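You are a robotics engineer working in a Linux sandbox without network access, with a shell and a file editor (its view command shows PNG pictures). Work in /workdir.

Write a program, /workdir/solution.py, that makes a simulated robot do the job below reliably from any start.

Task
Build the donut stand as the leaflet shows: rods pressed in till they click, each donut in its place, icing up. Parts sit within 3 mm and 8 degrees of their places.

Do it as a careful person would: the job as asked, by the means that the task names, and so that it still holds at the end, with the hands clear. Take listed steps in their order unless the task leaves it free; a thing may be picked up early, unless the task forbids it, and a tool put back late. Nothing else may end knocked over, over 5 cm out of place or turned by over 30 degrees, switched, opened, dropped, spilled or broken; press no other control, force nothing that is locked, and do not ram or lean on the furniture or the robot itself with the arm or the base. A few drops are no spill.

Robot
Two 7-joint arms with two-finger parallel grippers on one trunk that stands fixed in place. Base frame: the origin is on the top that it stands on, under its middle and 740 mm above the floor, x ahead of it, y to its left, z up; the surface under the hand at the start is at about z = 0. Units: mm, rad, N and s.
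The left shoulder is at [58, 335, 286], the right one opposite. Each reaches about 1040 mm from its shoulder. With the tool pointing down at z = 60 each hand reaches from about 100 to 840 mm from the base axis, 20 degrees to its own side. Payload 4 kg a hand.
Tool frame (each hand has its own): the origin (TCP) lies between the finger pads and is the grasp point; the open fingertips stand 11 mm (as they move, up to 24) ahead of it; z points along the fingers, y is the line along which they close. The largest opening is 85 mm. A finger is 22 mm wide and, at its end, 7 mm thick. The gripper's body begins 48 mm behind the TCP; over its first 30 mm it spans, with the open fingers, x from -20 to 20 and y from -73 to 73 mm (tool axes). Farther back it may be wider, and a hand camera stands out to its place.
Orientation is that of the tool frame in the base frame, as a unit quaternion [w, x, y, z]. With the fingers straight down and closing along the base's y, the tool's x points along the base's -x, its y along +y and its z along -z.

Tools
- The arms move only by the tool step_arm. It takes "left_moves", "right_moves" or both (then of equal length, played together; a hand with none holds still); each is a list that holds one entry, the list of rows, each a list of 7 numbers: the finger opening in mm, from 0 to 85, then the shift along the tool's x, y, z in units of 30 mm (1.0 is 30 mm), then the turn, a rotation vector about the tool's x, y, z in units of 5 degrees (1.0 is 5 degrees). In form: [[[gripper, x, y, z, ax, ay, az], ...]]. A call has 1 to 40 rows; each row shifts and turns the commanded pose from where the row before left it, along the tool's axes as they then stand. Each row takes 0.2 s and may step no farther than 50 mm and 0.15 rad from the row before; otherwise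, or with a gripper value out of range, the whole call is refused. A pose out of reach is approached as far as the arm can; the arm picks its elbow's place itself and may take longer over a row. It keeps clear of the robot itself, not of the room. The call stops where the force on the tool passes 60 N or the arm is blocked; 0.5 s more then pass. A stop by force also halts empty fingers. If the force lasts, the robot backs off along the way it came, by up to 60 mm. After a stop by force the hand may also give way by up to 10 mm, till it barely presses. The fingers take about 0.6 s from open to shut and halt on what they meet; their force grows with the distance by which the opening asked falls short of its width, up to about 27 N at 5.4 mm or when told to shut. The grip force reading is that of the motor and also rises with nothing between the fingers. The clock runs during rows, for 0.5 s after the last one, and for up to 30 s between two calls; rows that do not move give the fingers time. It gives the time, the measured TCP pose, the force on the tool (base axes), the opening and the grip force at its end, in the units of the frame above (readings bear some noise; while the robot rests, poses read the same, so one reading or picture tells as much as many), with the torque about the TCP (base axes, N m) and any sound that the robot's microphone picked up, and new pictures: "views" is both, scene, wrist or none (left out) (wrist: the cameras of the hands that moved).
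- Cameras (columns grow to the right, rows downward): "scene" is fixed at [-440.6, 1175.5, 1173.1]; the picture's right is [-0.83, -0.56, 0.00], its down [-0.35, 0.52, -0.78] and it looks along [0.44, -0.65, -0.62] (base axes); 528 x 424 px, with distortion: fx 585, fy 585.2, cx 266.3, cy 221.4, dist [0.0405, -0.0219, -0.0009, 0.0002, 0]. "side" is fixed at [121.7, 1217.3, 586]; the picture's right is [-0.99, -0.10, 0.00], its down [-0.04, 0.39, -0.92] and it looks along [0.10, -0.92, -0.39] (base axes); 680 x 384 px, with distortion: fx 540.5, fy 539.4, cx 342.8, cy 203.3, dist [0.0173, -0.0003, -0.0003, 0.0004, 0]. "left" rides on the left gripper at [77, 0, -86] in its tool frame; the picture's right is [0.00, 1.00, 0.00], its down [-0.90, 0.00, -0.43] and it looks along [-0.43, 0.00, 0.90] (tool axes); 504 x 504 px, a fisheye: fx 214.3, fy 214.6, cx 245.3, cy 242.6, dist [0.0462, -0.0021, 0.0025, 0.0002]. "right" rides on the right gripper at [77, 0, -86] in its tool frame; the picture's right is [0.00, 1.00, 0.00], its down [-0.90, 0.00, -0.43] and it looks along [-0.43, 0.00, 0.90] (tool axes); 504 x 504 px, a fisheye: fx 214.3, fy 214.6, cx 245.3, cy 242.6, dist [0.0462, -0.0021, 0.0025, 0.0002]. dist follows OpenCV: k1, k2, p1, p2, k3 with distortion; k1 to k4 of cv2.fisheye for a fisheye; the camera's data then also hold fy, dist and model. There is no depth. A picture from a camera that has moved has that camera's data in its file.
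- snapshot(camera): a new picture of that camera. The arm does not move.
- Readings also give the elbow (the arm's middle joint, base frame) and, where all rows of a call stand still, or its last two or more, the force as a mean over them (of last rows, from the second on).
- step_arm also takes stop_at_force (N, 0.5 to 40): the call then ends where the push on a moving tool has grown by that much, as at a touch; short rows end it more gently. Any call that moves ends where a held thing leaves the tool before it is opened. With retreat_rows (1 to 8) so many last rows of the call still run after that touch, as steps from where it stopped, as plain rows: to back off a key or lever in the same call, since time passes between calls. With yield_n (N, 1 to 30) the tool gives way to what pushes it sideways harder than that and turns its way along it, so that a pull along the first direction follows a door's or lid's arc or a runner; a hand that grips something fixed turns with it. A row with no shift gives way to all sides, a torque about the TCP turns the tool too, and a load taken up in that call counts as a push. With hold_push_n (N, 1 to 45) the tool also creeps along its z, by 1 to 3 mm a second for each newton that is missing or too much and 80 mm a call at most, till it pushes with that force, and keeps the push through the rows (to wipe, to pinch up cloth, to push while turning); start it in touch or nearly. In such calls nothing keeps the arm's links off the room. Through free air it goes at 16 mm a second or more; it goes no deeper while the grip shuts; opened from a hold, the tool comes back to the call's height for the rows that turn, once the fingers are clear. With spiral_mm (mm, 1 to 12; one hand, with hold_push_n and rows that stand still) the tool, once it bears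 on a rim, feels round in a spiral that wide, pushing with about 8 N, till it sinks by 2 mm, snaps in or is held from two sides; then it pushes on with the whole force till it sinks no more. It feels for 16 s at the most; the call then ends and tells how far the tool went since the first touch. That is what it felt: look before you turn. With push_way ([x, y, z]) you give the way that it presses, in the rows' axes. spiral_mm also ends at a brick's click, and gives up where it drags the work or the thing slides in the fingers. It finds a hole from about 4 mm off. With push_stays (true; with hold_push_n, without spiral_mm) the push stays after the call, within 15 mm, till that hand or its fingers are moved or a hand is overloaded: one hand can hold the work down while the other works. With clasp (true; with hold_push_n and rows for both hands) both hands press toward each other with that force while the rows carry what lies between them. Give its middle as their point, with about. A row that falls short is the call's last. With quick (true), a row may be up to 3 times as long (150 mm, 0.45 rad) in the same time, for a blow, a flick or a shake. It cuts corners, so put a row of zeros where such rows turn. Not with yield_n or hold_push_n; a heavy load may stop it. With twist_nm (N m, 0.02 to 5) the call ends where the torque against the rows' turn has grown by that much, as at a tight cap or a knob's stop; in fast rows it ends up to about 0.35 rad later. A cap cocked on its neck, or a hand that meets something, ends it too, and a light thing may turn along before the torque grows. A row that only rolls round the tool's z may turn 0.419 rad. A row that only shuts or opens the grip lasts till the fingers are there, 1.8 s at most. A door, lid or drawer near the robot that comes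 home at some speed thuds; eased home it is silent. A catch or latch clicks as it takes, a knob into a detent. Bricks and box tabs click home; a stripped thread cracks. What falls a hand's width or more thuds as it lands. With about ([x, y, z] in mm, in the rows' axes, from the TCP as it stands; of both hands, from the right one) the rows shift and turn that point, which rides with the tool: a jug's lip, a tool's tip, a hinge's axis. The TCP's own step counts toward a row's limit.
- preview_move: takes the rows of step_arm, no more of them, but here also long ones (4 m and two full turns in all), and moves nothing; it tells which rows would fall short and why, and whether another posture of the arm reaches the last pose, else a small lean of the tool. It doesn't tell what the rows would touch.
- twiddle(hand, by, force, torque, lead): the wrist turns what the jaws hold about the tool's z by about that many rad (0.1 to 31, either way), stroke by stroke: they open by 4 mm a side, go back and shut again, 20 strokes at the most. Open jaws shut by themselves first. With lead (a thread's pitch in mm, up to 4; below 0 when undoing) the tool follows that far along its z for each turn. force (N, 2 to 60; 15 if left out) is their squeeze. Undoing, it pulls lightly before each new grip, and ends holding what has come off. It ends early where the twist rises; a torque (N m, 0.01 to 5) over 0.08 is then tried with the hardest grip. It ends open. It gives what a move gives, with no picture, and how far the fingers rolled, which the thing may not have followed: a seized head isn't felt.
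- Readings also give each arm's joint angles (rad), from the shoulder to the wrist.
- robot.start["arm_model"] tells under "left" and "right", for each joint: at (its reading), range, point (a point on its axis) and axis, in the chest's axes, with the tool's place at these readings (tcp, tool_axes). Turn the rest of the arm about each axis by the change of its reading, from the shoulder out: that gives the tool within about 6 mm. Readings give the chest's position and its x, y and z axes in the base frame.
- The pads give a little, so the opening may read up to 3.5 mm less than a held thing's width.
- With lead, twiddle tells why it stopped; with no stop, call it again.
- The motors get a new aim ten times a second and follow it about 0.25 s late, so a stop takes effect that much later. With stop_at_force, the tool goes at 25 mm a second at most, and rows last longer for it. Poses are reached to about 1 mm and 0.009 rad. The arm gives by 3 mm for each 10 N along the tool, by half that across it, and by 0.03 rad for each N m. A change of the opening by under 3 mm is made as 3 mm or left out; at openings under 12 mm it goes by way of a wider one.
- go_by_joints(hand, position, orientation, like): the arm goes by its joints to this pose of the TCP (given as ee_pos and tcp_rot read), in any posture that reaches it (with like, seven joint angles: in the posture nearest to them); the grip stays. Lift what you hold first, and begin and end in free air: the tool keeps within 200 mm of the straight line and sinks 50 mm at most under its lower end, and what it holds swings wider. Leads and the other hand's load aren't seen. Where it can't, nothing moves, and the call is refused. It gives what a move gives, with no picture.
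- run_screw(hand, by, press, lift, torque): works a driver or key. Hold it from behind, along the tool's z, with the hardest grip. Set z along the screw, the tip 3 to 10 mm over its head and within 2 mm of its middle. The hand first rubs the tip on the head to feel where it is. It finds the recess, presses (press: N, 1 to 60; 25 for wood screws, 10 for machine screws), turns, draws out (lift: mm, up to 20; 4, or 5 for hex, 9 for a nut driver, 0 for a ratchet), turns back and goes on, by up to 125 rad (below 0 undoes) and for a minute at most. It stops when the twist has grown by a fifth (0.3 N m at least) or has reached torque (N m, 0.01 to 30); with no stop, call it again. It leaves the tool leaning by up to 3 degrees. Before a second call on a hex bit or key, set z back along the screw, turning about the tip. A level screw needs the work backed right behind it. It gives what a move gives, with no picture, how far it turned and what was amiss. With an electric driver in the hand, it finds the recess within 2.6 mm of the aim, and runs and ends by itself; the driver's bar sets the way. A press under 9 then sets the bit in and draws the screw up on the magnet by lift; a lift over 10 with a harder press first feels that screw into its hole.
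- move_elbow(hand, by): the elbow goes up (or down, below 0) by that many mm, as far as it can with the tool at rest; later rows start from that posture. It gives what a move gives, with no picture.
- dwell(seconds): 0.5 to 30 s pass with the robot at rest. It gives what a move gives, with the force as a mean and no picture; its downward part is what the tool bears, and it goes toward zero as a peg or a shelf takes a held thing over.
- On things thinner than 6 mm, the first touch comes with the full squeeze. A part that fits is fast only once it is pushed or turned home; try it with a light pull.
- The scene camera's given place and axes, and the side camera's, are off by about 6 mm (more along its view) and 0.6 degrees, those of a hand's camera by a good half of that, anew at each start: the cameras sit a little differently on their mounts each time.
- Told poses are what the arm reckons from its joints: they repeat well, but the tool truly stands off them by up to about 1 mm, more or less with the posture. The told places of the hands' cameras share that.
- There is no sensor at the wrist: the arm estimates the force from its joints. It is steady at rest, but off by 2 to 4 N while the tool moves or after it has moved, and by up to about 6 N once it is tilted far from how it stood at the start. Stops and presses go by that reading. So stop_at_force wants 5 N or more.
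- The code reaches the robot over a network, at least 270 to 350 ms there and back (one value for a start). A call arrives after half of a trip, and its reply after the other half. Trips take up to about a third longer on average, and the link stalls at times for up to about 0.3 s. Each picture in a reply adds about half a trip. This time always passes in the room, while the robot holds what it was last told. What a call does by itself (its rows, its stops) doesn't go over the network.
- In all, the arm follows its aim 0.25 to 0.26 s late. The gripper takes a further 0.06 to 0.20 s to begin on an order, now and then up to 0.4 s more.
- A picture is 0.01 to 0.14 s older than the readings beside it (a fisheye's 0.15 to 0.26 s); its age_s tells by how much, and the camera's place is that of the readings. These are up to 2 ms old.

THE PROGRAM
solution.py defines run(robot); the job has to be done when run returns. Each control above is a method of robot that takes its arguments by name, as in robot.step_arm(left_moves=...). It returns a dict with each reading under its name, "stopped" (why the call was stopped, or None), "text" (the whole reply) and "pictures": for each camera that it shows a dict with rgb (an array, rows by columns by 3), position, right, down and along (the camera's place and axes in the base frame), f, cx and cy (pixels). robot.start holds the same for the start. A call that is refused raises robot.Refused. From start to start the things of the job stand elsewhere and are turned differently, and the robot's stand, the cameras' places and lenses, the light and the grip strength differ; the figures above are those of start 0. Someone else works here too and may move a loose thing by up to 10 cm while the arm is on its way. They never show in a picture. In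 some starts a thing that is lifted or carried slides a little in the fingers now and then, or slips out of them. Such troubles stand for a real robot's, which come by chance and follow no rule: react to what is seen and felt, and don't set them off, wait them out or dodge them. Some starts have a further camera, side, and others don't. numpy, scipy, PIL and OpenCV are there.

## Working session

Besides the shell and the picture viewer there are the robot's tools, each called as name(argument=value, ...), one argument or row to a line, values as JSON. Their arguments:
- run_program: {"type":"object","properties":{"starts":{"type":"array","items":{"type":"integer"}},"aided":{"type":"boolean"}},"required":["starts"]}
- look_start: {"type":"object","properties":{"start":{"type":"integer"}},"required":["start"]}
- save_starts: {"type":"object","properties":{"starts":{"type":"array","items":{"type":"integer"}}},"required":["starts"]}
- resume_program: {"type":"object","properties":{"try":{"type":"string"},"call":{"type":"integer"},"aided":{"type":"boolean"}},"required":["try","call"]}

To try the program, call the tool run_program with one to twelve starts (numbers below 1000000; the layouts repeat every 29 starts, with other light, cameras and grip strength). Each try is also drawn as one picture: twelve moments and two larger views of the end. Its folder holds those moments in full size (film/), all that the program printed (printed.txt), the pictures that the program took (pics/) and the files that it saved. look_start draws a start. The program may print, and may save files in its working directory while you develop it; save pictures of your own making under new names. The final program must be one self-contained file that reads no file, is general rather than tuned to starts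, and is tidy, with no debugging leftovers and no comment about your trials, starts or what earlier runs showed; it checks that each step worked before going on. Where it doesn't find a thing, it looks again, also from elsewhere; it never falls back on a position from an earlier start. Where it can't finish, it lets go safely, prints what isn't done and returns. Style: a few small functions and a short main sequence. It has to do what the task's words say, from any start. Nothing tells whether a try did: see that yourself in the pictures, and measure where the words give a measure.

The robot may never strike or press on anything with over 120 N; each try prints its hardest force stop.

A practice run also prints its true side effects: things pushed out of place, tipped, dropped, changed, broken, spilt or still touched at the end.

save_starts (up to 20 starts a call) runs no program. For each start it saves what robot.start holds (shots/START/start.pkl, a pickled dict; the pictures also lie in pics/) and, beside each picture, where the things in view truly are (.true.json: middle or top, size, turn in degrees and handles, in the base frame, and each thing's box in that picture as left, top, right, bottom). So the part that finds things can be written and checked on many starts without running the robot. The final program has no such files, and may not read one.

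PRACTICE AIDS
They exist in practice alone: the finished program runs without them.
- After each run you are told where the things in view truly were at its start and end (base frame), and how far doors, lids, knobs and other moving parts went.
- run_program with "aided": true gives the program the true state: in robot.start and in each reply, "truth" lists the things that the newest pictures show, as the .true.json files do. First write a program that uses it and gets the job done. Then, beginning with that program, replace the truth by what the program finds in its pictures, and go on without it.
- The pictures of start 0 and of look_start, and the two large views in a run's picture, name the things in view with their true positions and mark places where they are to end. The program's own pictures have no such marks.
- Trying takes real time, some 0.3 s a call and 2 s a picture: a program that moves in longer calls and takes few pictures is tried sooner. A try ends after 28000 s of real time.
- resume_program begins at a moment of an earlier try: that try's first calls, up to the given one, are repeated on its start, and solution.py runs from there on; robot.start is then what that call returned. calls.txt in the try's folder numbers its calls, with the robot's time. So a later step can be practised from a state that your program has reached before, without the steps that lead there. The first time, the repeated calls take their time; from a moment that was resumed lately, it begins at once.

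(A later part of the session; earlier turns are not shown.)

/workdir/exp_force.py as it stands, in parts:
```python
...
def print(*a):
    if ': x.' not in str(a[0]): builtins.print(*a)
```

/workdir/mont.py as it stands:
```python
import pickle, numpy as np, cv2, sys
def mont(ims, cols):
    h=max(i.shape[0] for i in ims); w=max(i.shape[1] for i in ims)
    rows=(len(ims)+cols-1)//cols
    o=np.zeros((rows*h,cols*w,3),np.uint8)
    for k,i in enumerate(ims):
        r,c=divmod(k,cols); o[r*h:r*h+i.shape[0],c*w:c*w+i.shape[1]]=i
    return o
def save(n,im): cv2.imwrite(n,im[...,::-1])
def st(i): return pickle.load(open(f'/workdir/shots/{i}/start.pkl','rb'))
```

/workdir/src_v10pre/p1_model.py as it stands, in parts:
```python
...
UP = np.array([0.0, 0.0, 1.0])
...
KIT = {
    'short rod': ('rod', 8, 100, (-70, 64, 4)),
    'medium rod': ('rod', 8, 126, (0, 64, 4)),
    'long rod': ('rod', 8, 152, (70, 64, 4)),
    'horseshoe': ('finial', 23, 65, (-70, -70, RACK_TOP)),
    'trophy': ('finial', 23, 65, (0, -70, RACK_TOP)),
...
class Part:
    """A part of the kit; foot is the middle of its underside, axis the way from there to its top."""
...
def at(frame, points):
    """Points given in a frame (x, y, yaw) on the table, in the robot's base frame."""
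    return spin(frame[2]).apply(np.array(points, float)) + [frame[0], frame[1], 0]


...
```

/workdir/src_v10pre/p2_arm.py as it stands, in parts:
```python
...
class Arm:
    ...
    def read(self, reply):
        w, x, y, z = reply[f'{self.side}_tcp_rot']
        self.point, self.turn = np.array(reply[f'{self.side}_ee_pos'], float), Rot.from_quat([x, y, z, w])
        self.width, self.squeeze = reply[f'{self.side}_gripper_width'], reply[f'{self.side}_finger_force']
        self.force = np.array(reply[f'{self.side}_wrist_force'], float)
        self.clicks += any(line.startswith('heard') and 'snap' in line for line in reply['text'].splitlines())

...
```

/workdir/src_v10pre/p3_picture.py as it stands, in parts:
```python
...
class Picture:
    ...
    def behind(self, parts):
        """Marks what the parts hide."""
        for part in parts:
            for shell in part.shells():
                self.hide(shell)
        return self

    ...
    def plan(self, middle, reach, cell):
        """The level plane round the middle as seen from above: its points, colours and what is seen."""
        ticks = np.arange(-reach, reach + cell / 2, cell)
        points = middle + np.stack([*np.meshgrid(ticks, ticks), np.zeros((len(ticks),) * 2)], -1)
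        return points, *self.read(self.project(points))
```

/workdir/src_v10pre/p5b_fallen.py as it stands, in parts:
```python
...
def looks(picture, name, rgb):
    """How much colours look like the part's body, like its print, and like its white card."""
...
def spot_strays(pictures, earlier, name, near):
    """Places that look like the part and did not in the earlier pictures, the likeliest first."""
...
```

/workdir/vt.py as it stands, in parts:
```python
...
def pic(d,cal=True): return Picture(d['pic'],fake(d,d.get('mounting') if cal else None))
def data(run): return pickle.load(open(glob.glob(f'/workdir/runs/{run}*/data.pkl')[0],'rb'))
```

```bash
cd /workdir && grep -v ' \. ' runs/054_start119/log.txt | grep -v picture | cut -c1-170 | head -90; cat seg.sh; cat vt.py; cat d20.py
```

```text
#10 t34 survey 0.78 1.21
#10 t34 stock [267.00 -626.30 272.00] 19
#37 t102 calibrated left 6 [-0.16 2.02 10.11 -0.03 0.07 0.22] [277.57 -353.79 273.03]
#65 t183 calibrated right 6 [-0.61 2.48 -1.81 0.33 0.44 0.14] [276.60 -353.46 273.09]
#65 t183 stock [267.00 -631.70 272.00] 19
#65 t183 STEP 0 medium rod left
#65 t183 take medium rod right 0 8 140 0.62
#71 t203 rack [-4.93 -0.94 -1.39] 0.99
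#77 t213 grip 8.00 37.20 [-0.07 -0.15 -0.60]
#83 t227 FORCED [313.10 -303.90 307.30]
#83 t227 TROUBLE forced drop
#91 t251 base [0.75 -0.65 0.03] 0.86
#91 t251 rack [2.03 0.32 0.00] 0.87
#91 t251 stock [262.07 -632.64 270.61] 19
#104 t279 stray medium rod -0.09 [287.67 -434.61 56.31] [0.23 -0.32 -0.92] -5.45
#104 t279 TRUE []
#116 t306 stray medium rod -0.07 [280.51 -247.75 43.25] [0.21 -0.42 -0.88] -115.06
#116 t306 TRUE []
#116 t306 take medium rod right 0 8 220 0.62
#122 t324 rack [0.55 -0.44 -0.01] 1.00
#123 t324 lean 0.20 [-12.55 13.36 0.00]
#123 t324 TROUBLE it does not stand where it was sought
#132 t349 base [0.11 0.07 -0.04] 0.99
#132 t349 rack [1.01 1.89 -0.02] 0.95
#132 t349 stock [262.62 -633.08 270.60] 19
#132 t349 take medium rod left 0 8 320 0.36
#138 t365 lean 0.49 [-8.31 -18.99 0.00]
#138 t365 TROUBLE it does not stand where it was sought
#148 t400 base [0.38 -0.24 -0.04] 0.97
#148 t400 rack [1.40 1.48 -0.02] 0.95
#148 t400 stock [262.62 -633.08 270.60] 19
#161 t426 stray medium rod -0.12 [294.50 -359.51 -4.55] [0.14 -0.18 -0.97] 97.31
#161 t426 TRUE []
#161 t426 take medium rod right 0 8 220 0.62
#167 t441 rack [-0.24 0.04 0.03] 1.00
#168 t441 lean 0.21 [-12.55 13.36 0.00]
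#168 t441 TROUBLE it does not stand where it was sought
#177 t464 base [0.35 -0.31 -0.07] 0.90
#177 t464 rack [0.31 -0.37 0.06] 0.92
#177 t464 stock [262.38 -633.04 270.63] 19
#190 t496 stray medium rod -0.10 [292.92 -446.28 28.15] [0.35 -0.25 -0.90] 2.02
#190 t496 TRUE []
#190 t496 take medium rod left 0 8 240 0.36
#197 t520 lean 0.10 [-22.60 -13.56 0.00]
#197 t520 TROUBLE it does not stand where it was sought
#199 t523 TROUBLE x
#200 t524 TROUBLE x
#201 t525 TROUBLE x
#202 t526 TROUBLE x
#203 t527 TROUBLE x
#204 t528 GAVE UP medium rod
#204 t528 STEP 0 long rod middle
#204 t528 take long rod right 0 8 180 0.39
#211 t547 rack [0.17 0.19 -0.07] 0.92
#217 t556 grip 8.00 37.70 [-0.04 -0.28 0.60]
#223 t564 FORCED [325.60 -683.90 334.90]
#223 t564 TROUBLE forced drop
#231 t586 base [0.52 -1.01 0.02] 0.85
#231 t586 rack [1.69 0.43 -0.03] 0.89
#231 t586 stock [262.55 -632.85 270.56] 19
#244 t617 stray long rod -0.10 [291.14 -444.25 40.39] [-0.25 0.18 0.95] 59.38
#244 t617 TRUE []
#244 t617 take long rod right 0 8 180 0.40
#250 t632 rack [0.04 -0.08 0.03] 0.99
#251 t632 lean 0.11 [-0.01 22.70 0.00]
#251 t632 TROUBLE it does not stand where it was sought
#260 t658 base [0.19 -0.11 -0.05] 0.96
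#260 t658 rack [1.16 1.59 -0.00] 0.95
#260 t658 stock [262.59 -632.93 270.59] 19
#260 t658 take long rod right 0 8 0 0.46
#267 t677 lean 0.58 [-15.33 -22.70 0.00]
#267 t677 TROUBLE it does not stand where it was sought
#276 t702 base [0.04 -0.08 0.07] 0.97
#276 t702 rack [1.67 1.55 0.03] 0.95
#276 t702 stock [262.59 -632.93 270.59] 19
#276 t702 take long rod right 0 8 180 0.40
#283 t717 rack [-0.04 0.04 0.04] 0.94
#284 t717 lean 0.11 [-0.01 22.70 0.00]
#284 t717 TROUBLE it does not stand where it was sought
#293 t741 base [0.41 -0.49 -0.04] 0.92
#293 t741 rack [-0.02 -0.68 -0.02] 0.93
#293 t741 stock [262.55 -632.89 270.63] 19
#306 t772 stray long rod -0.12 [287.66 -440.60 45.73] [0.34 -0.28 -0.90] 30.32
#306 t772 TRUE []
#306 t772 take long rod right 0 8 0 0.46
#312 t794 lean 0.47 [-15.34 -22.00 0.00]
#312 t794 TROUBLE it does not stand where it was sought
#314 t797 TROUBLE x
#315 t798 TROUBLE x
#316 t799 TROUBLE x
#!/bin/bash
# seg.sh RUN FROM TO : log lines by call number
awk -v a=$2 -v b=$3 '{n=substr($1,2)+0} n>=a && n<=b' /workdir/runs/$1*/log.txt | grep -v 'preview every' | sed -E 's/ (-?[0-9]\.[0-9] ){7}e[0-9]+//; s/stopped in row/stop/; s/the force on the tool changed by as much as was asked/force/; s/ \((right|left) hand\)//' | cut -c1-${4:-170}
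import glob,pickle,types,time
for _f in sorted(glob.glob('/workdir/src/p[1-5]*_*.py')): exec(open(_f).read())
from mont import mont,save,st
def fake(d,mounting=None):
    return types.SimpleNamespace(mounting=np.zeros(6) if mounting is None else mounting,width=d['width'],point=d['point'],turn=Rot.from_quat(d['turn']),side=d['side'])
def sets(pat='runs/01[01]_start*/data.pkl'):
    for f in sorted(glob.glob(pat)):
        D=pickle.load(open(f,'rb')); T={}
        for d in D:
            for t in d['truth'] or []: T[(t['name'],tuple(t['centre']))]=t
        yield f.split('/')[1],D,list(T.values())
def startsets():
    import lay
    for i in range(29):
        s=st(i); D=[]
        for side in SIGN:
            w,x,y,z=s[side+'_tcp_rot']; D.append(dict(tag='start',side=side,pic=s['pictures'][side],point=np.array(s[side+'_ee_pos']),turn=[x,y,z,w],width=85))
        yield i,D,lay.truth(i)

def pic(d,cal=True): return Picture(d['pic'],fake(d,d.get('mounting') if cal else None))
def data(run): return pickle.load(open(glob.glob(f'/workdir/runs/{run}*/data.pkl')[0],'rb'))
# offline: rod finder on recorded fallen rods
from vt import *
import sys,re
def parts(d,name): return [Part(n,f,y) for n,f,y in d['loose']+d['built'] if n!=name and 'rod' in n]
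for f in sorted(glob.glob('runs/050*/log.txt'))[int(sys.argv[1])::2]:
    D=pickle.load(open(f.replace('log.txt','data.pkl'),'rb')); L=open(f).read().split('\n'); pics=[]; last=None; seen=set()
    for l in L:
        w=l.split()
        if ' STEP ' in l: name=' '.join(w[4:6])
        if ' picture ' in l: pics.append(int(w[-1]))
        if ' FORCED ' in l or (' . step' in l and not locals().get('hold')): near=np.array([float(x) for x in re.findall(r'-?\d+\.\d+',l)[:3]])
        if 'TROUBLE' in l: mishap=near.copy()
        if ' stock ' in l: sv=[k for k in pics[-9:] if abs(D[k]['point'][2]-330)<3 and D[k]['n']>D[pics[-1]]['n']-25]
        if ' lies ' in l:
            v=[float(x) for x in re.findall(r'-?\d+\.\d+',l)]; foot,top,ln=np.array(v[6:9]),np.array(v[9:12]),v[12]
            if abs(ln-KIT[name][2])>20 or foot[1]>500 or (name,round(foot[0]/9)) in seen: continue
            seen.add((name,round(foot[0]/9))); d=D[pics[-1]]; t=time.time()
            home=Part(name,at(d['rack'],KIT[name][3]))
            now=[pic(D[k]).behind(parts(d,name)) for k in sv]; earlier=[pic(dict(D[k],mounting=[q for q in D if q['side']==D[k]['side']][-1]['mounting'])).behind([home]) for k in range(3)]
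            c=spot_strays(now,earlier,name,mishap); mid=(foot+top)/2
            views=[pic(D[k]).behind(parts(d,name)) for k in pics[-2:]]; t1=time.time()
            s=np.array([*(c[0] if len(c) and apart(c[0],mid)<60 else mid)[:2],20])
            sc,m,turn=climb(views,name,climb(views,name,s,16)[1],2); ax=turn.apply(UP); tr=unit(top-foot); ax*=np.sign(ax@tr)
            e=m-mid
            print(f[9:17],name[:5],[round(apart(q,mid)) for q in c[:4]],'score %.2f along %.1f across %.1f dz %.1f ang %.1f'%(sc,e@tr,np.linalg.norm((e-(e@tr)*tr)[:2]),e[2],np.degrees(np.arccos(min(1,ax@tr)))),'%.1f %.1f s'%(t1-t,time.time()-t1),flush=True)
```

View /workdir/runs/054_start119/film.png

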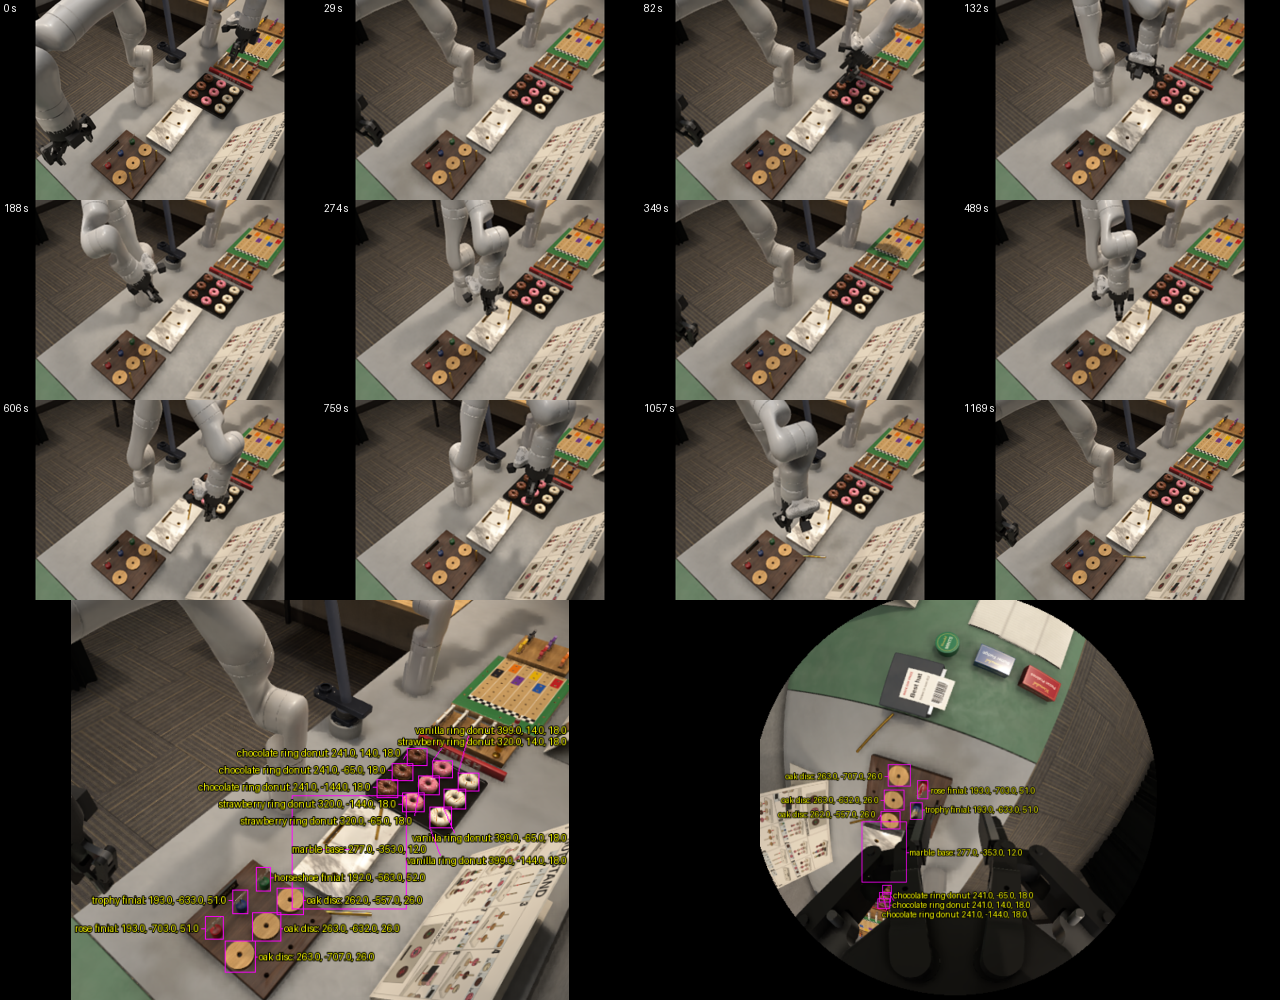

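```bash
cd /workdir && cat > d23.py <<'E'
# offline: spot_strays on a run's look-overs. usage: d23.py RUN name k_first_of_lookover mishap_x y
from vt import *
import sys,re
run=sys.argv[1]; D=data(run); L=open(glob.glob(f'runs/{run}*/log.txt')[0]).read().split('\n')
pics=[]; ims=[]
for l in L:
    w=l.split()
    if ' STEP ' in l: name=' '.join(w[4:-1])
    if ' picture ' in l: pics.append(int(w[-1]))
    if ' FORCED ' in l or ' . step' in l: near=np.array([float(x) for x in re.findall(r'-?\d+\.\d+',l)[:3]])
    if 'TROUBLE' in l: mishap=near.copy(); first='forced' in l
    if ' stock ' in l and len(pics)>20 and first:
        sv=[k for k in pics[-9:] if abs(D[k]['point'][2]-330)<3 and D[k]['n']>D[pics[-1]]['n']-25]
        d=D[pics[-1]]
        oth=[Part(n,f,y) for n,f,y in d['loose']+d['built'] if n!=name and ('rod' in n or 'rod' not in name)]
        racked=[Part(n,at(d['rack'],KIT[n][3]),d['rack'][2]) for n in KIT if KIT[n][3]]
        now=[pic(D[k]).behind(oth) for k in sv]
        earlier=[pic(dict(D[k],mounting=[q for q in D if q['side']==D[k]['side']][-1]['mounting'])).behind(racked) for k in range(3)]
        c=spot_strays(now,earlier,name,mishap); print(name,sv,mishap,c[:5].round().tolist())
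        for p in now+earlier[:1]:
            pts,rgb,seen=p.plan(mishap*[1,1,0]+14*UP,330,2)
            lk=looks(p,name,rgb)[0]
            ims+= [np.clip(rgb,0,255).astype(np.uint8)[::-1]*np.where(seen,1,0.4)[::-1,:,None]]
            ims+= [np.dstack([lk*255]*3)[::-1]]
save(mont([i.astype(np.uint8) for i in ims],4) if 0 else np.vstack([np.hstack(ims[i:i+8][0::2]) if j==0 else np.hstack(ims[i:i+8][1::2]) for i in range(0,len(ims),8) for j in (0,1)]).astype(np.uint8),'v/a.png') if 0 else cv2.imwrite('v/a.png',np.vstack([np.hstack(ims[i:i+8][j::2]) for i in range(0,len(ims),8) for j in (0,1)]).astype(np.uint8)[...,::-1])
E
python3 d23.py 054_start119
```

```text
long rod [51, 52, 53] [ 325.6 -683.9  334.9] [[293.0, -462.0, 14.0]]
short rod [78, 79, 80] [ 309.8 -508.8  282.1] [[292.0, -461.0, 14.0], [283.0, -200.0, 14.0]]
```

View /workdir/v/a.png

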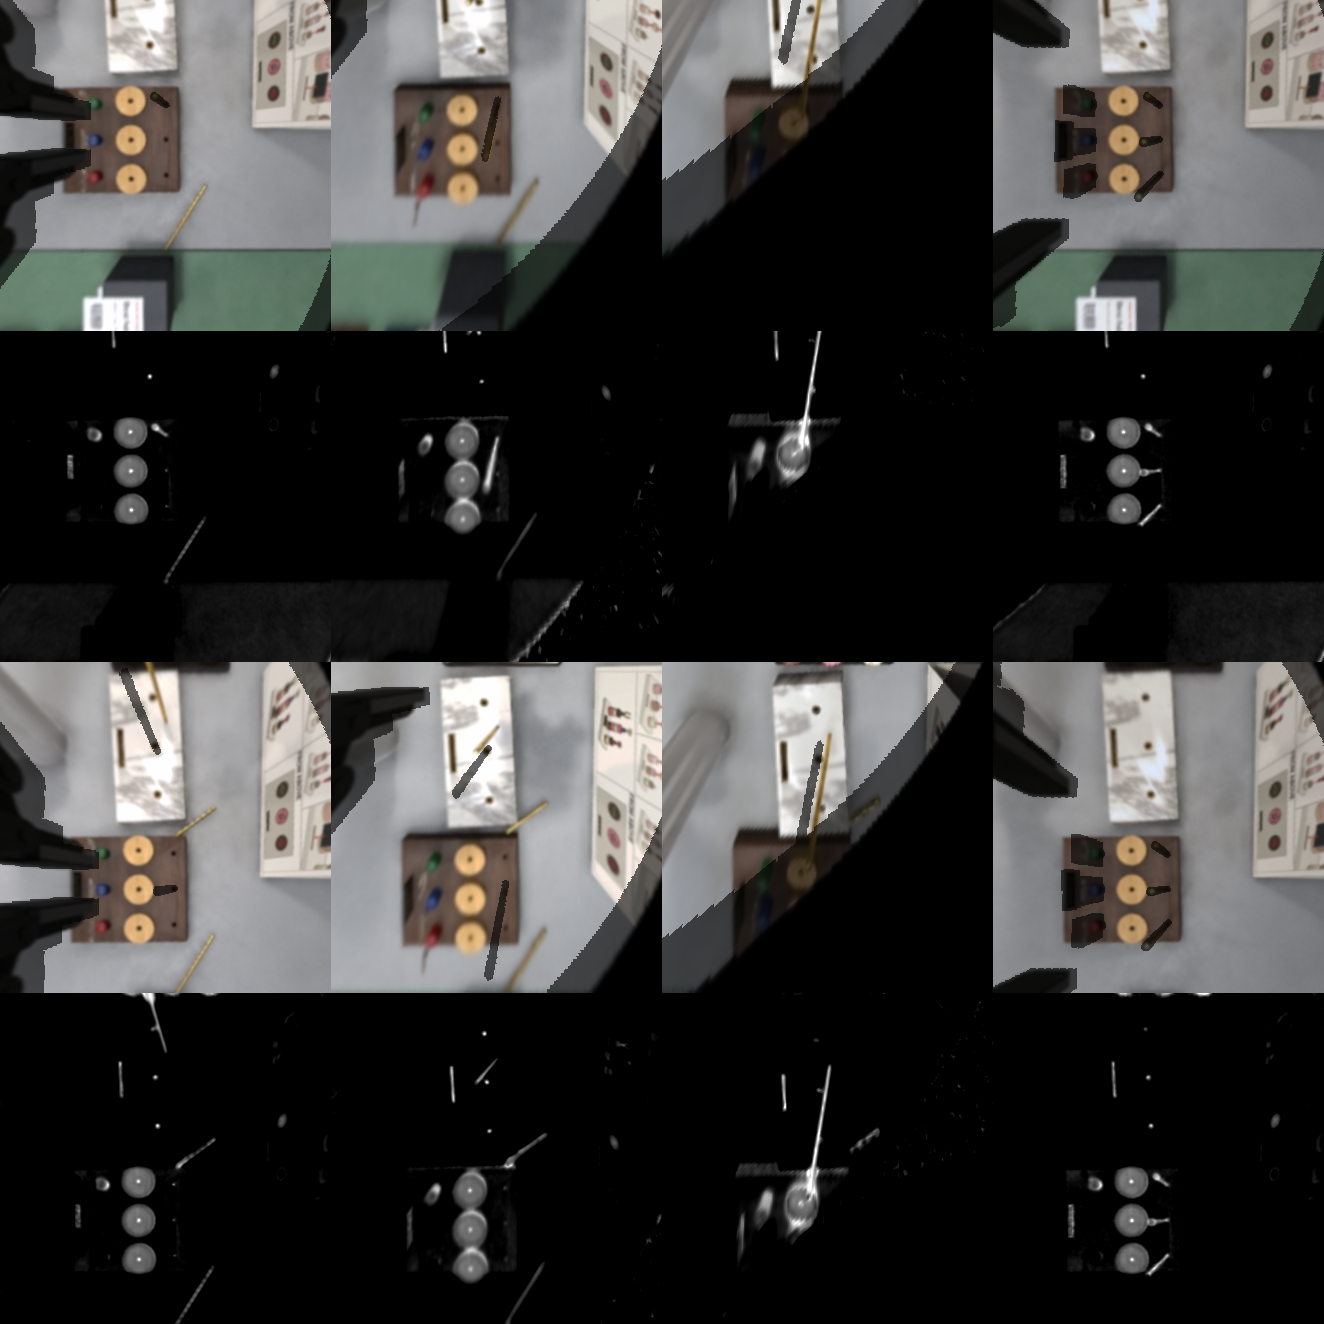

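```bash
cd /workdir && grep -v ' \. ' runs/054_start121/log.txt | grep -v 'picture\| base \| rack \|TRUE\|stock' | cut -c1-150 | head -80
```

```text
#10 t34 survey 0.83 1.16
#37 t84 calibrated left 6 [-0.75 -1.15 2.96 -0.32 0.29 0.08] [236.22 -373.19 88.47]
#65 t170 calibrated right 6 [-0.50 -0.05 3.08 -0.30 -0.10 0.18] [234.96 -373.43 88.49]
#65 t170 STEP 0 medium rod left
#65 t170 take medium rod right 10 8 0 0.54
#77 t195 grip 8.00 30.00 [-0.04 -0.21 -0.41]
#83 t202 FORCED [289.80 -632.30 307.70]
#83 t202 TROUBLE forced drop
#111 t279 stray medium rod 0.22 [330.81 -710.26 23.22] [0.29 -0.96 0.02] -163.23
#111 t279 take medium rod right 90 8 180 0.62
#124 t306 grip 7.70 29.80 [0.00 -0.30 -0.10]
#135 t332 felt end -3.75 40
#140 t341 passed 7.70 30.10 [-3.60 -1.70 -1.60] [0.40 -0.40 -0.10]
#153 t375 felt end -1.74 40
#158 t384 passed 7.70 30.00 [-0.40 0.00 -2.40] [-2.90 0.20 -2.80]
#163 t397 set 0 1.01
#171 t413 touch [-0.14 0.15 0.66] [-0.50 -0.90 1.20]
#173 t414 foot [0.91 0.48 0.00] 1.00
#176 t421 tried [0.00 0.00 0.00] [-0.03 0.39 -16.10] 19.00 [-1.20 -0.60 2.00]
#192 t437 TROUBLE the right hand did not get to [ 217. -469.   70.] (out of reach)
#194 t440 set 200 0.44
#201 t459 TROUBLE again the rod does not touch down
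#226 t514 stray medium rod 0.31 [311.63 -634.23 24.38] [0.04 -1.00 -0.02] -178.66
#226 t514 take medium rod right 90 8 0 1.02
#239 t545 grip 7.70 29.70 [-0.20 0.00 0.00]
#250 t571 felt end -3.03 40
#255 t580 passed 7.70 30.60 [-2.10 -1.40 -2.60] [-0.10 0.20 1.30]
#268 t614 felt end -1.94 40
#273 t623 passed 7.70 30.00 [1.10 -0.30 -1.20] [-1.80 -1.10 -2.40]
#278 t635 set 0 1.02
#279 t637 TROUBLE it slipped out of the fingers
#300 t688 stray medium rod 0.41 [336.42 -470.09 4.39] [-0.41 -0.91 -0.02] 154.58
#300 t688 take medium rod right 90 8 180 0.92
#313 t716 grip 8.00 29.60 [0.80 0.70 -0.10]
#320 t726 REFUSED go_by_joints it found no way there; nothing moved
#326 t742 felt end -3.93 40
#331 t751 passed 7.70 29.90 [-3.10 0.00 0.40] [0.30 -1.00 0.10]
#344 t786 felt end -2.54 40
#349 t794 passed 7.70 30.00 [0.60 -0.90 -1.30] [-3.00 -0.40 -1.60]
#354 t806 set 0 1.02
#362 t821 touch [0.09 0.09 1.16] [-0.10 0.00 1.90]
#364 t822 foot [1.45 0.68 0.00] 1.00
#367 t829 tried [0.00 0.00 0.00] [-0.44 0.23 -16.20] 19.00 [-1.50 -0.50 2.30]
#384 t847 TROUBLE the right hand did not get to [ 217. -470.   68.] (out of reach)
#386 t850 set 200 0.44
#393 t869 TROUBLE again the rod does not touch down
#417 t922 stray medium rod 0.24 [400.40 -679.17 4.59] [-0.51 -0.86 -0.01] 148.96
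#417 t922 take medium rod right 90 8 0 0.72
#430 t952 grip 7.70 29.60 [-0.20 -0.20 -0.30]
#441 t978 felt end -3.19 40
#446 t987 passed 7.70 29.90 [-2.70 0.00 -2.80] [-0.40 -0.40 0.90]
#459 t1022 felt end -2.44 40
#464 t1030 passed 7.70 29.60 [-0.70 -0.40 -2.00] [-2.60 -0.10 -2.20]
#469 t1043 set 0 1.01
#477 t1058 touch [0.03 -0.09 1.76] [-0.40 -1.10 1.10]
#479 t1060 foot [1.96 0.12 0.00] 1.00
#482 t1066 tried [0.00 0.00 0.00] [0.18 -0.36 -14.90] 19.00 [-1.70 0.20 1.90]
#483 t1068 pressed [217.00 -470.00 119.40] [-1.80 0.00 7.50]
#490 t1076 STEP 1 long rod middle
#490 t1076 take long rod right 10 8 140 0.41
#502 t1093 grip 7.70 29.70 [0.17 0.22 0.29]
#508 t1104 FORCED [238.80 -489.10 334.20]
#508 t1104 TROUBLE forced drop
#550 t1240 TROUBLE no hand gets above it
#585 t1354 TROUBLE no hand gets above it
#620 t1462 TROUBLE no hand gets above it
#629 t1489 take long rod right 20 8 120 0.45
#636 t1507 lean 0.22 [13.82 -10.98 0.00]
#636 t1507 TROUBLE it does not stand where it was sought
#638 t1510 TROUBLE x
#639 t1511 TROUBLE x
#640 t1512 TROUBLE x
#641 t1513 TROUBLE x
#642 t1514 TROUBLE x
#643 t1515 GAVE UP long rod
#643 t1515 STEP 1 short rod right
#643 t1515 take short rod right 20 8 120 0.57
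#655 t1535 grip 8.00 30.30 [-0.13 -0.71 0.41]
#661 t1544 FORCED [292.00 -485.30 280.60]
#661 t1544 TROUBLE forced drop
```

View /workdir/runs/054_start121/film.png

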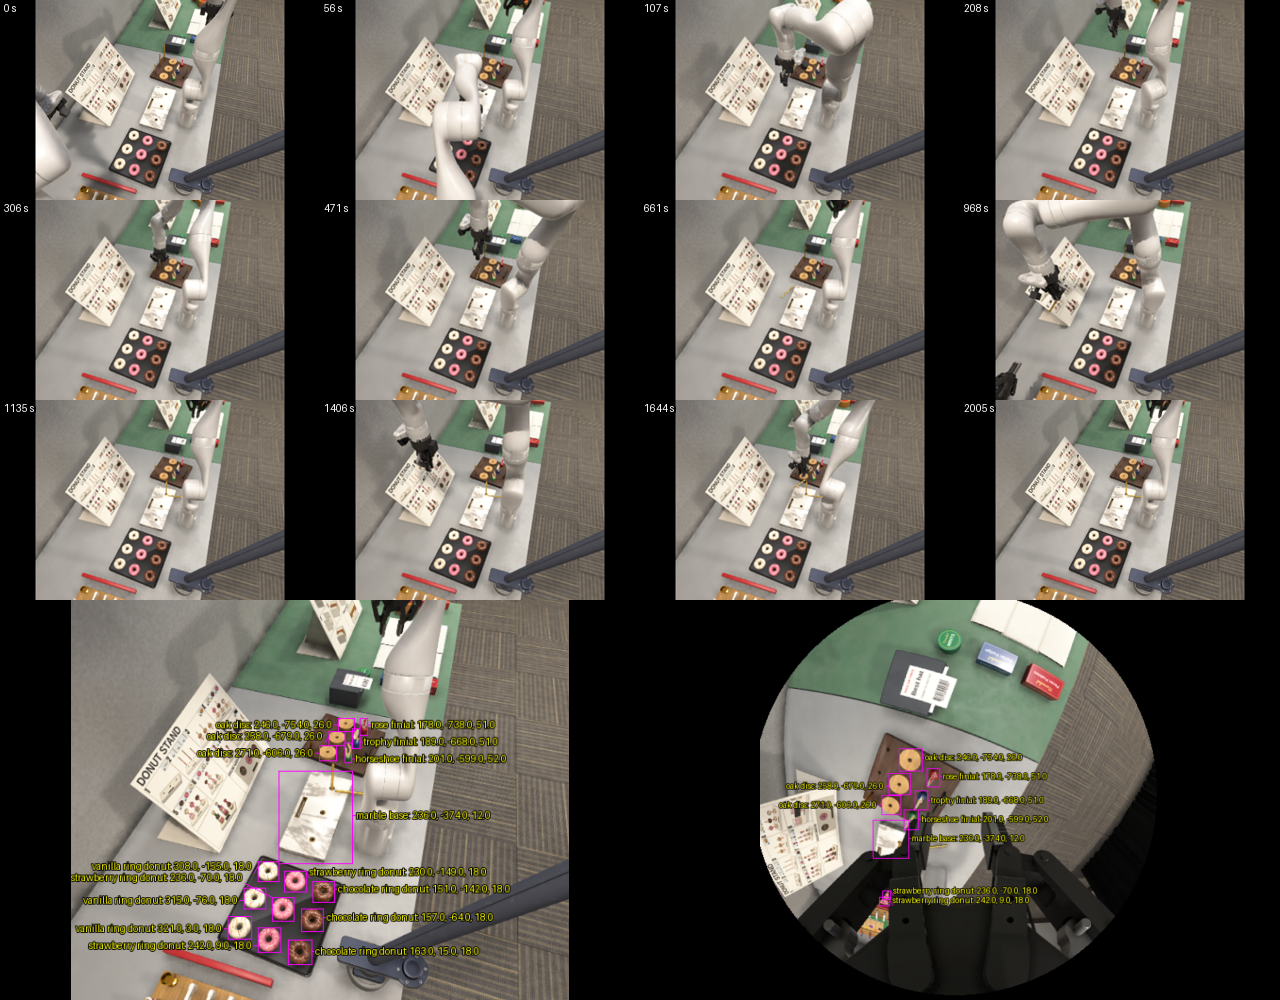

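```bash
cd /workdir && ./seg.sh 054_start121 174 202 200; ./seg.sh 054_start121 508 552 150 | grep -v preview | head -60
```

```text
#174 t415  . step r 217.4 -468.2 137.8 F -1.4 -0.1 0.4 w 7.70 29.40 
#175 t417  . step r 217.0 -468.4 130.0 F -0.5 -1.7 0.8 w 7.70 29.90 
#176 t421  . step r 216.9 -468.5 118.4 F -1.2 -0.6 2.0 w 7.70 29.60 stop 12: force
#176 t421 tried [0.00 0.00 0.00] [-0.03 0.39 -16.10] 19.00 [-1.20 -0.60 2.00]
#177 t422  . step r 217.1 -468.6 118.4 F -1.9 0.3 10.9 w 7.70 30.10 
#178 t423  . step r 217.4 -469.4 118.0 F -2.3 0.7 18.6 w 7.70 30.30 
#179 t424  . step r 217.5 -469.6 115.2 F -2.9 0.1 16.9 w 7.70 30.00 
#180 t425  . step r 217.3 -469.8 112.1 F -3.2 0.3 15.6 w 7.70 30.30 
#181 t426  . step r 217.2 -469.9 109.1 F -3.4 1.2 17.5 w 7.70 29.60 
#182 t427  . step r 217.4 -469.9 106.3 F -3.1 -1.0 17.1 w 7.70 29.70 
#183 t428  . step r 217.8 -470.1 103.6 F -1.4 -0.4 17.7 w 7.70 30.10 
#184 t429  . step r 217.8 -469.2 99.7 F -3.9 -0.5 17.1 w 7.70 30.10 
#185 t430  . step r 217.6 -469.2 95.9 F -3.0 -0.5 16.8 w 7.70 29.90 
#186 t431  . step r 217.6 -469.2 92.4 F -3.0 -0.5 16.0 w 7.70 29.60 
#187 t432  . step r 217.3 -468.9 88.7 F -2.0 0.1 15.9 w 7.70 29.40 
#188 t433  . step r 216.8 -466.3 86.5 F -4.0 4.9 18.7 w 7.70 30.10 
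#189 t434  . step r 217.1 -466.7 86.7 F -4.7 2.7 24.0 w 7.70 29.90 
#190 t435  . step r 217.4 -467.0 86.6 F -6.0 3.3 30.2 w 7.70 29.80 
#191 t436  . step r 217.6 -467.2 86.2 F -6.8 3.6 40.1 w 7.70 29.70 
#192 t437  . step r 217.6 -467.2 86.2 F -6.8 3.5 40.1 w 7.70 29.50 right hand out of reach, approached as far as the arm can: row 1 (row 1: joint 4 at its end (1 is at the shoulder); short by 4.0 mm a
#192 t437 TROUBLE the right hand did not get to [ 217. -469.   70.] (out of reach)
#193 t439  . step r 217.4 -468.4 207.9 F 0.9 -0.5 -0.3 w 7.70 30.00 
#194 t440  . step r 215.8 -468.0 278.4 F -0.6 -2.0 0.3 w 7.70 30.00 
#194 t440 set 200 0.44
#195 t447  . go_b r 322.0 -689.8 329.2 F -1.0 0.5 -1.0 w 7.70 29.80 
#197 t449  . step r 321.1 -689.1 280.0 F -0.1 0.1 1.0 w 7.70 30.00 
#198 t450  . step r 323.2 -690.9 174.4 F 0.1 -0.6 0.0 w 7.70 29.40 
#199 t450 picture 28
#199 t450 rack [0.37 -0.39 0.08] 0.96
#200 t452  . step r 319.8 -706.9 158.8 F -1.5 -0.5 0.3 w 7.70 29.30 
#201 t459  . step r 319.7 -706.5 120.5 F 0.7 0.4 1.1 w 7.70 30.00 
#201 t459 TROUBLE again the rod does not touch down
#202 t462  . step r 319.8 -707.2 110.9 F -0.1 0.0 0.2 w 7.70 29.80 
#508 t1104  . step r 238.8 -489.1 334.2 F -1.4 -0.9 1.0 w 15.60 0.10 heard: thud
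#508 t1104 FORCED [238.80 -489.10 334.20]
#508 t1104 TROUBLE forced drop
#509 t1104  . step r 238.8 -489.0 334.2 F -1.3 -0.9 1.0 w 15.60 0.10 
#510 t1112  . go_b r 329.9 -620.8 330.7 F -1.6 -0.9 0.1 w 15.60 0.10 
#511 t1112 picture 57
#512 t1118  . go_b r 330.6 -200.1 330.7 F -0.4 -1.6 0.8 w 15.60 0.10 
#513 t1118 picture 58
#514 t1123  . go_b r 149.6 -820.7 350.4 F 0.0 0.4 1.9 w 15.60 0.20 
#515 t1129  . go_b l 329.6 219.7 329.8 F 0.3 1.2 -1.8 w 39.60 0.10 
#516 t1129 picture 59
#516 t1129 base [-0.07 -0.64 -0.09] 0.96
#516 t1129 rack [1.06 0.86 -0.03] 0.94
#516 t1129 stock [258.02 -679.06 260.76] 18
#517 t1135  . go_b l 149.5 820.2 349.8 F 0.0 1.2 -1.9 w 39.60 0.00 
#518 t1138  . go_b r 260.5 -469.9 330.4 F 0.0 0.0 0.7 w 15.60 0.00 
#519 t1138 picture 60
#520 t1144  . go_b r 260.3 -49.8 330.3 F -1.0 -0.9 1.4 w 15.60 0.00 
#521 t1144 picture 61
#522 t1152  . go_b r 150.0 -820.8 350.4 F -1.6 -1.0 1.0 w 15.60 0.00 
#523 t1156  . go_b l 260.1 369.7 329.9 F 0.7 1.3 -0.4 w 39.60 0.00 
#524 t1156 picture 62
#524 t1156 base [0.24 0.15 0.03] 0.99
#524 t1156 rack [1.06 0.86 -0.03] 0.94
#524 t1156 stock [258.02 -679.06 260.76] 19
#525 t1164  . go_b l 149.5 820.1 349.6 F 0.8 0.7 -0.5 w 39.60 0.00 
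#526 t1172  . go_b r 220.6 -483.9 291.1 F -1.3 -1.9 0.9 w 15.60 0.10 
#529 t1181  . go_b r 420.4 -280.6 379.5 F -0.7 -2.1 0.5 w 15.60 0.20 
#530 t1190  . go_b r 219.9 -484.1 290.9 F -0.2 -0.5 1.7 w 15.60 0.10 
#532 t1199  . go_b r 420.6 -280.8 380.3 F 0.0 -1.2 0.9 w 15.60 0.10 
#535 t1200  . go_b r 420.5 -281.0 380.4 F 0.0 -1.2 0.9 w 15.60 0.10 
#536 t1206  . go_b r 220.1 -483.8 290.5 F -1.4 -1.0 1.9 w 15.60 0.10 
#538 t1213  . go_b r 149.8 -820.3 350.3 F 0.8 -0.5 -0.4 w 15.60 0.00 
#539 t1221  . go_b l 171.8 -228.9 290.3 F 0.2 0.9 -2.1 w 39.60 0.10 
#542 t1226  . go_b l 419.8 280.0 380.3 F 0.7 0.1 -1.9 w 39.60 0.10 
#543 t1230  . go_b l 171.3 -228.8 289.8 F 0.2 1.0 -2.1 w 39.60 0.10 
#545 t1234  . go_b l 419.3 280.4 379.6 F -0.6 -0.1 -2.1 w 39.60 0.10 
#548 t1236  . go_b l 419.6 280.0 379.6 F -0.5 -0.1 -2.2 w 39.60 0.00 
#549 t1240  . go_b l 172.0 -228.3 289.7 F 0.4 0.5 -1.2 w 39.60 0.00 
#550 t1240 TROUBLE no hand gets above it
#551 t1241  . step l 172.4 -228.2 289.9 F 0.3 0.6 -1.2 w 39.60 0.10 
#552 t1249  . go_b l 149.7 820.2 349.9 F 0.4 -0.5 -1.7 w 39.60 0.00 
```

```bash
cd /workdir && grep -v ' \. ' runs/054_start122/log.txt | grep -v 'picture\| base \| rack \|TRUE\|stock' | cut -c1-150 | head -80;  grep -v ' \. ' runs/054_start120/log.txt | grep -v 'picture\| base \| rack \|TRUE\|stock' | cut -c1-150 | tail -32
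```

```text
#10 t32 survey 0.69 1.16
#23 t60 REFUSED go_by_joints it found no way there; nothing moved
#33 t90 calibrated left 5 [-0.21 2.78 0.38 0.28 0.20 0.34] [192.56 33.44 243.85]
#61 t166 calibrated right 6 [2.11 2.65 -2.79 -0.21 0.14 0.15] [194.13 33.31 243.89]
#61 t166 STEP 0 medium rod left
#61 t166 take medium rod right 0 8 140 0.66
#73 t197 grip 7.90 26.10 [-0.79 -0.88 0.40]
#79 t205 FORCED [342.20 -134.50 307.80]
#79 t205 TROUBLE forced drop
#100 t259 stray medium rod 0.33 [442.93 -158.69 2.54] [0.98 -0.21 -0.02] 79.23
#100 t259 take medium rod right 90 8 180 0.60
#113 t285 grip 7.90 25.40 [0.10 0.50 -0.30]
#124 t314 felt end -1.50 40
#129 t322 passed 7.90 26.00 [0.90 -1.10 -2.10] [0.10 -1.20 0.00]
#134 t336 set 40 0.39
#135 t336 REFUSED go_by_joints it found no way there; nothing moved
#144 t348 touch [0.60 -1.60 30.56] [-0.60 -1.00 3.00]
#146 t349 foot [-1.14 -4.31 0.00] 0.75
#149 t356 tried [0.00 0.00 0.00] [0.04 -0.46 -14.89] 19.00 [-1.00 -0.70 1.30]
#152 t359 pressed [249.90 111.70 146.30] [-8.10 -0.90 16.10]
#159 t368 STEP 1 long rod middle
#159 t368 take long rod right 0 8 0 0.40
#172 t398 grip 7.90 25.70 [-0.23 0.02 -0.30]
#178 t407 FORCED [271.60 -18.60 334.10]
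#178 t407 TROUBLE forced drop
#199 t457 stray long rod 0.26 [220.23 -107.42 4.17] [0.49 0.87 -0.02] -32.83
#199 t457 take long rod right 90 8 0 2.44
#208 t488 TROUBLE the fingers met something
#246 t602 stray long rod 0.25 [219.99 -108.36 3.46] [0.50 0.87 -0.01] -29.71
#246 t602 take long rod right 90 8 0 2.26
#255 t631 TROUBLE the fingers met something
#293 t744 stray long rod 0.25 [220.20 -108.18 4.26] [-0.49 -0.87 0.01] 157.91
#293 t744 take long rod right 90 8 180 2.27
#302 t773 TROUBLE the fingers met something
#332 t858 stray long rod 0.27 [219.81 -108.68 4.53] [-0.50 -0.87 0.00] -29.92
#332 t858 take long rod right 90 8 0 1.50
#337 t876 TROUBLE the right hand did not get to [ 220. -109.   96.] (out of reach)
#339 t879 TROUBLE x
#340 t880 TROUBLE x
#341 t881 TROUBLE x
#342 t882 TROUBLE x
#343 t884 TROUBLE x
#344 t885 GAVE UP long rod
#344 t885 STEP 1 short rod right
#344 t885 take short rod right 0 8 80 0.61
#356 t910 grip 7.90 25.80 [-0.79 -0.10 0.80]
#362 t918 FORCED [285.50 -148.10 282.50]
#362 t918 TROUBLE forced drop
#383 t966 stray short rod 0.28 [232.55 -86.01 3.78] [-0.50 -0.87 -0.02] 149.54
#383 t966 take short rod right 90 8 180 1.34
#392 t994 TROUBLE the fingers met something
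#430 t1109 stray short rod 0.27 [233.21 -84.15 2.99] [-0.50 -0.87 -0.00] 150.04
#430 t1109 take short rod right 0 0 60 1.08
#436 t1138 drag [44.14 8.78 0.00] [-1.00 -1.00 8.20] [0.29 -0.15 0.51]
#451 t1163 stray short rod 0.19 [254.90 -79.46 3.63] [0.49 0.87 0.00] -29.64
#451 t1163 take short rod right 90 8 0 0.87
#464 t1190 grip 7.60 25.80 [0.10 0.00 -0.20]
#476 t1227 TROUBLE its end is not felt
#478 t1234 TROUBLE again it slipped out of the fingers
#513 t1332 stray short rod 0.08 [431.49 38.18 4.19] [-0.03 -1.00 -0.01] 178.15
#526 t1362 stray short rod 0.16 [340.63 -97.77 2.94] [0.77 0.63 0.00] -50.82
#526 t1362 take short rod right 90 8 180 0.67
#539 t1389 grip 7.60 25.90 [0.40 0.40 -0.20]
#550 t1416 felt end -4.20 30.30
#555 t1424 passed 7.60 25.80 [0.80 -0.30 0.30] [0.50 -0.40 2.30]
#560 t1439 set 300 0.42
#568 t1454 touch [0.02 0.19 1.16] [1.20 -0.60 0.80]
#570 t1456 foot [1.39 -0.49 0.00] 1.00
#573 t1463 tried [0.00 0.00 0.00] [0.05 -0.73 -14.90] 19.00 [1.90 -1.70 -0.10]
#574 t1464 pressed [166.60 -58.90 102.80] [0.30 0.00 5.20]
#265 t638 tried [0.00 0.00 0.00] [-0.04 0.01 -14.60] 19.00 [-1.10 1.40 0.80]
#267 t640 pressed [226.60 -522.80 144.40] [0.20 7.00 14.10]
#274 t650 STEP 2 short rod right
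#274 t650 take short rod right 0 8 260 0.49
#286 t674 grip 8.00 37.20 [-0.07 0.57 0.90]
#292 t682 FORCED [364.60 -787.40 282.10]
#292 t682 TROUBLE forced drop
#313 t729 stray short rod 0.38 [345.14 -680.29 2.96] [0.19 -0.98 0.01] 10.90
#313 t729 take short rod right 90 8 0 0.51
#326 t755 grip 7.60 36.80 [0.40 -1.10 -0.10]
#337 t783 felt end -2.47 33.63
#342 t792 passed 7.60 37.10 [1.20 2.20 2.80] [-1.20 1.90 -1.80]
#355 t827 felt end -3.31 40
#360 t836 passed 7.60 36.40 [-0.40 -0.20 -4.50] [1.40 1.10 3.80]
#365 t851 set 40 0.50
#366 t851 REFUSED go_by_joints it found no way there; nothing moved
#375 t868 touch [0.34 -0.26 1.06] [-1.50 0.90 0.50]
#377 t870 foot [0.21 0.23 0.00] 1.00
#380 t877 tried [0.00 0.00 0.00] [0.16 0.24 -15.80] 19.00 [-2.60 1.60 0.60]
#398 t897 pressed [318.10 -493.30 60.10] [-10.40 8.40 55.80]
#405 t906 TROUBLE it did not click
#406 t908 take short rod right 0 8 40 0.47
#416 t925 grip 7.60 37.30 [-0.17 0.27 -0.34]
#428 t960 passed 7.60 36.20 [-2.50 0.80 0.80] [-0.50 0.40 -3.70]
#441 t996 felt end -4.21 30.77
#446 t1005 passed 7.60 36.50 [0.10 0.00 -3.80] [-0.40 1.70 0.10]
#451 t1022 set 40 0.48
#459 t1042 touch [0.40 -0.98 0.43] [0.00 0.00 0.00]
#461 t1043 foot [0.30 -0.34 0.00] 1.00
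#463 t1047 tried [0.00 0.00 0.00] [-0.03 -0.19 -1.40] 19.00 [-2.00 0.30 -0.30]
#467 t1055 tried [0.00 0.00 0.00] [0.02 0.31 -15.00] 19.00 [0.00 1.70 -0.30]
#469 t1057 pressed [318.40 -492.00 101.30] [-0.40 3.40 14.30]
```

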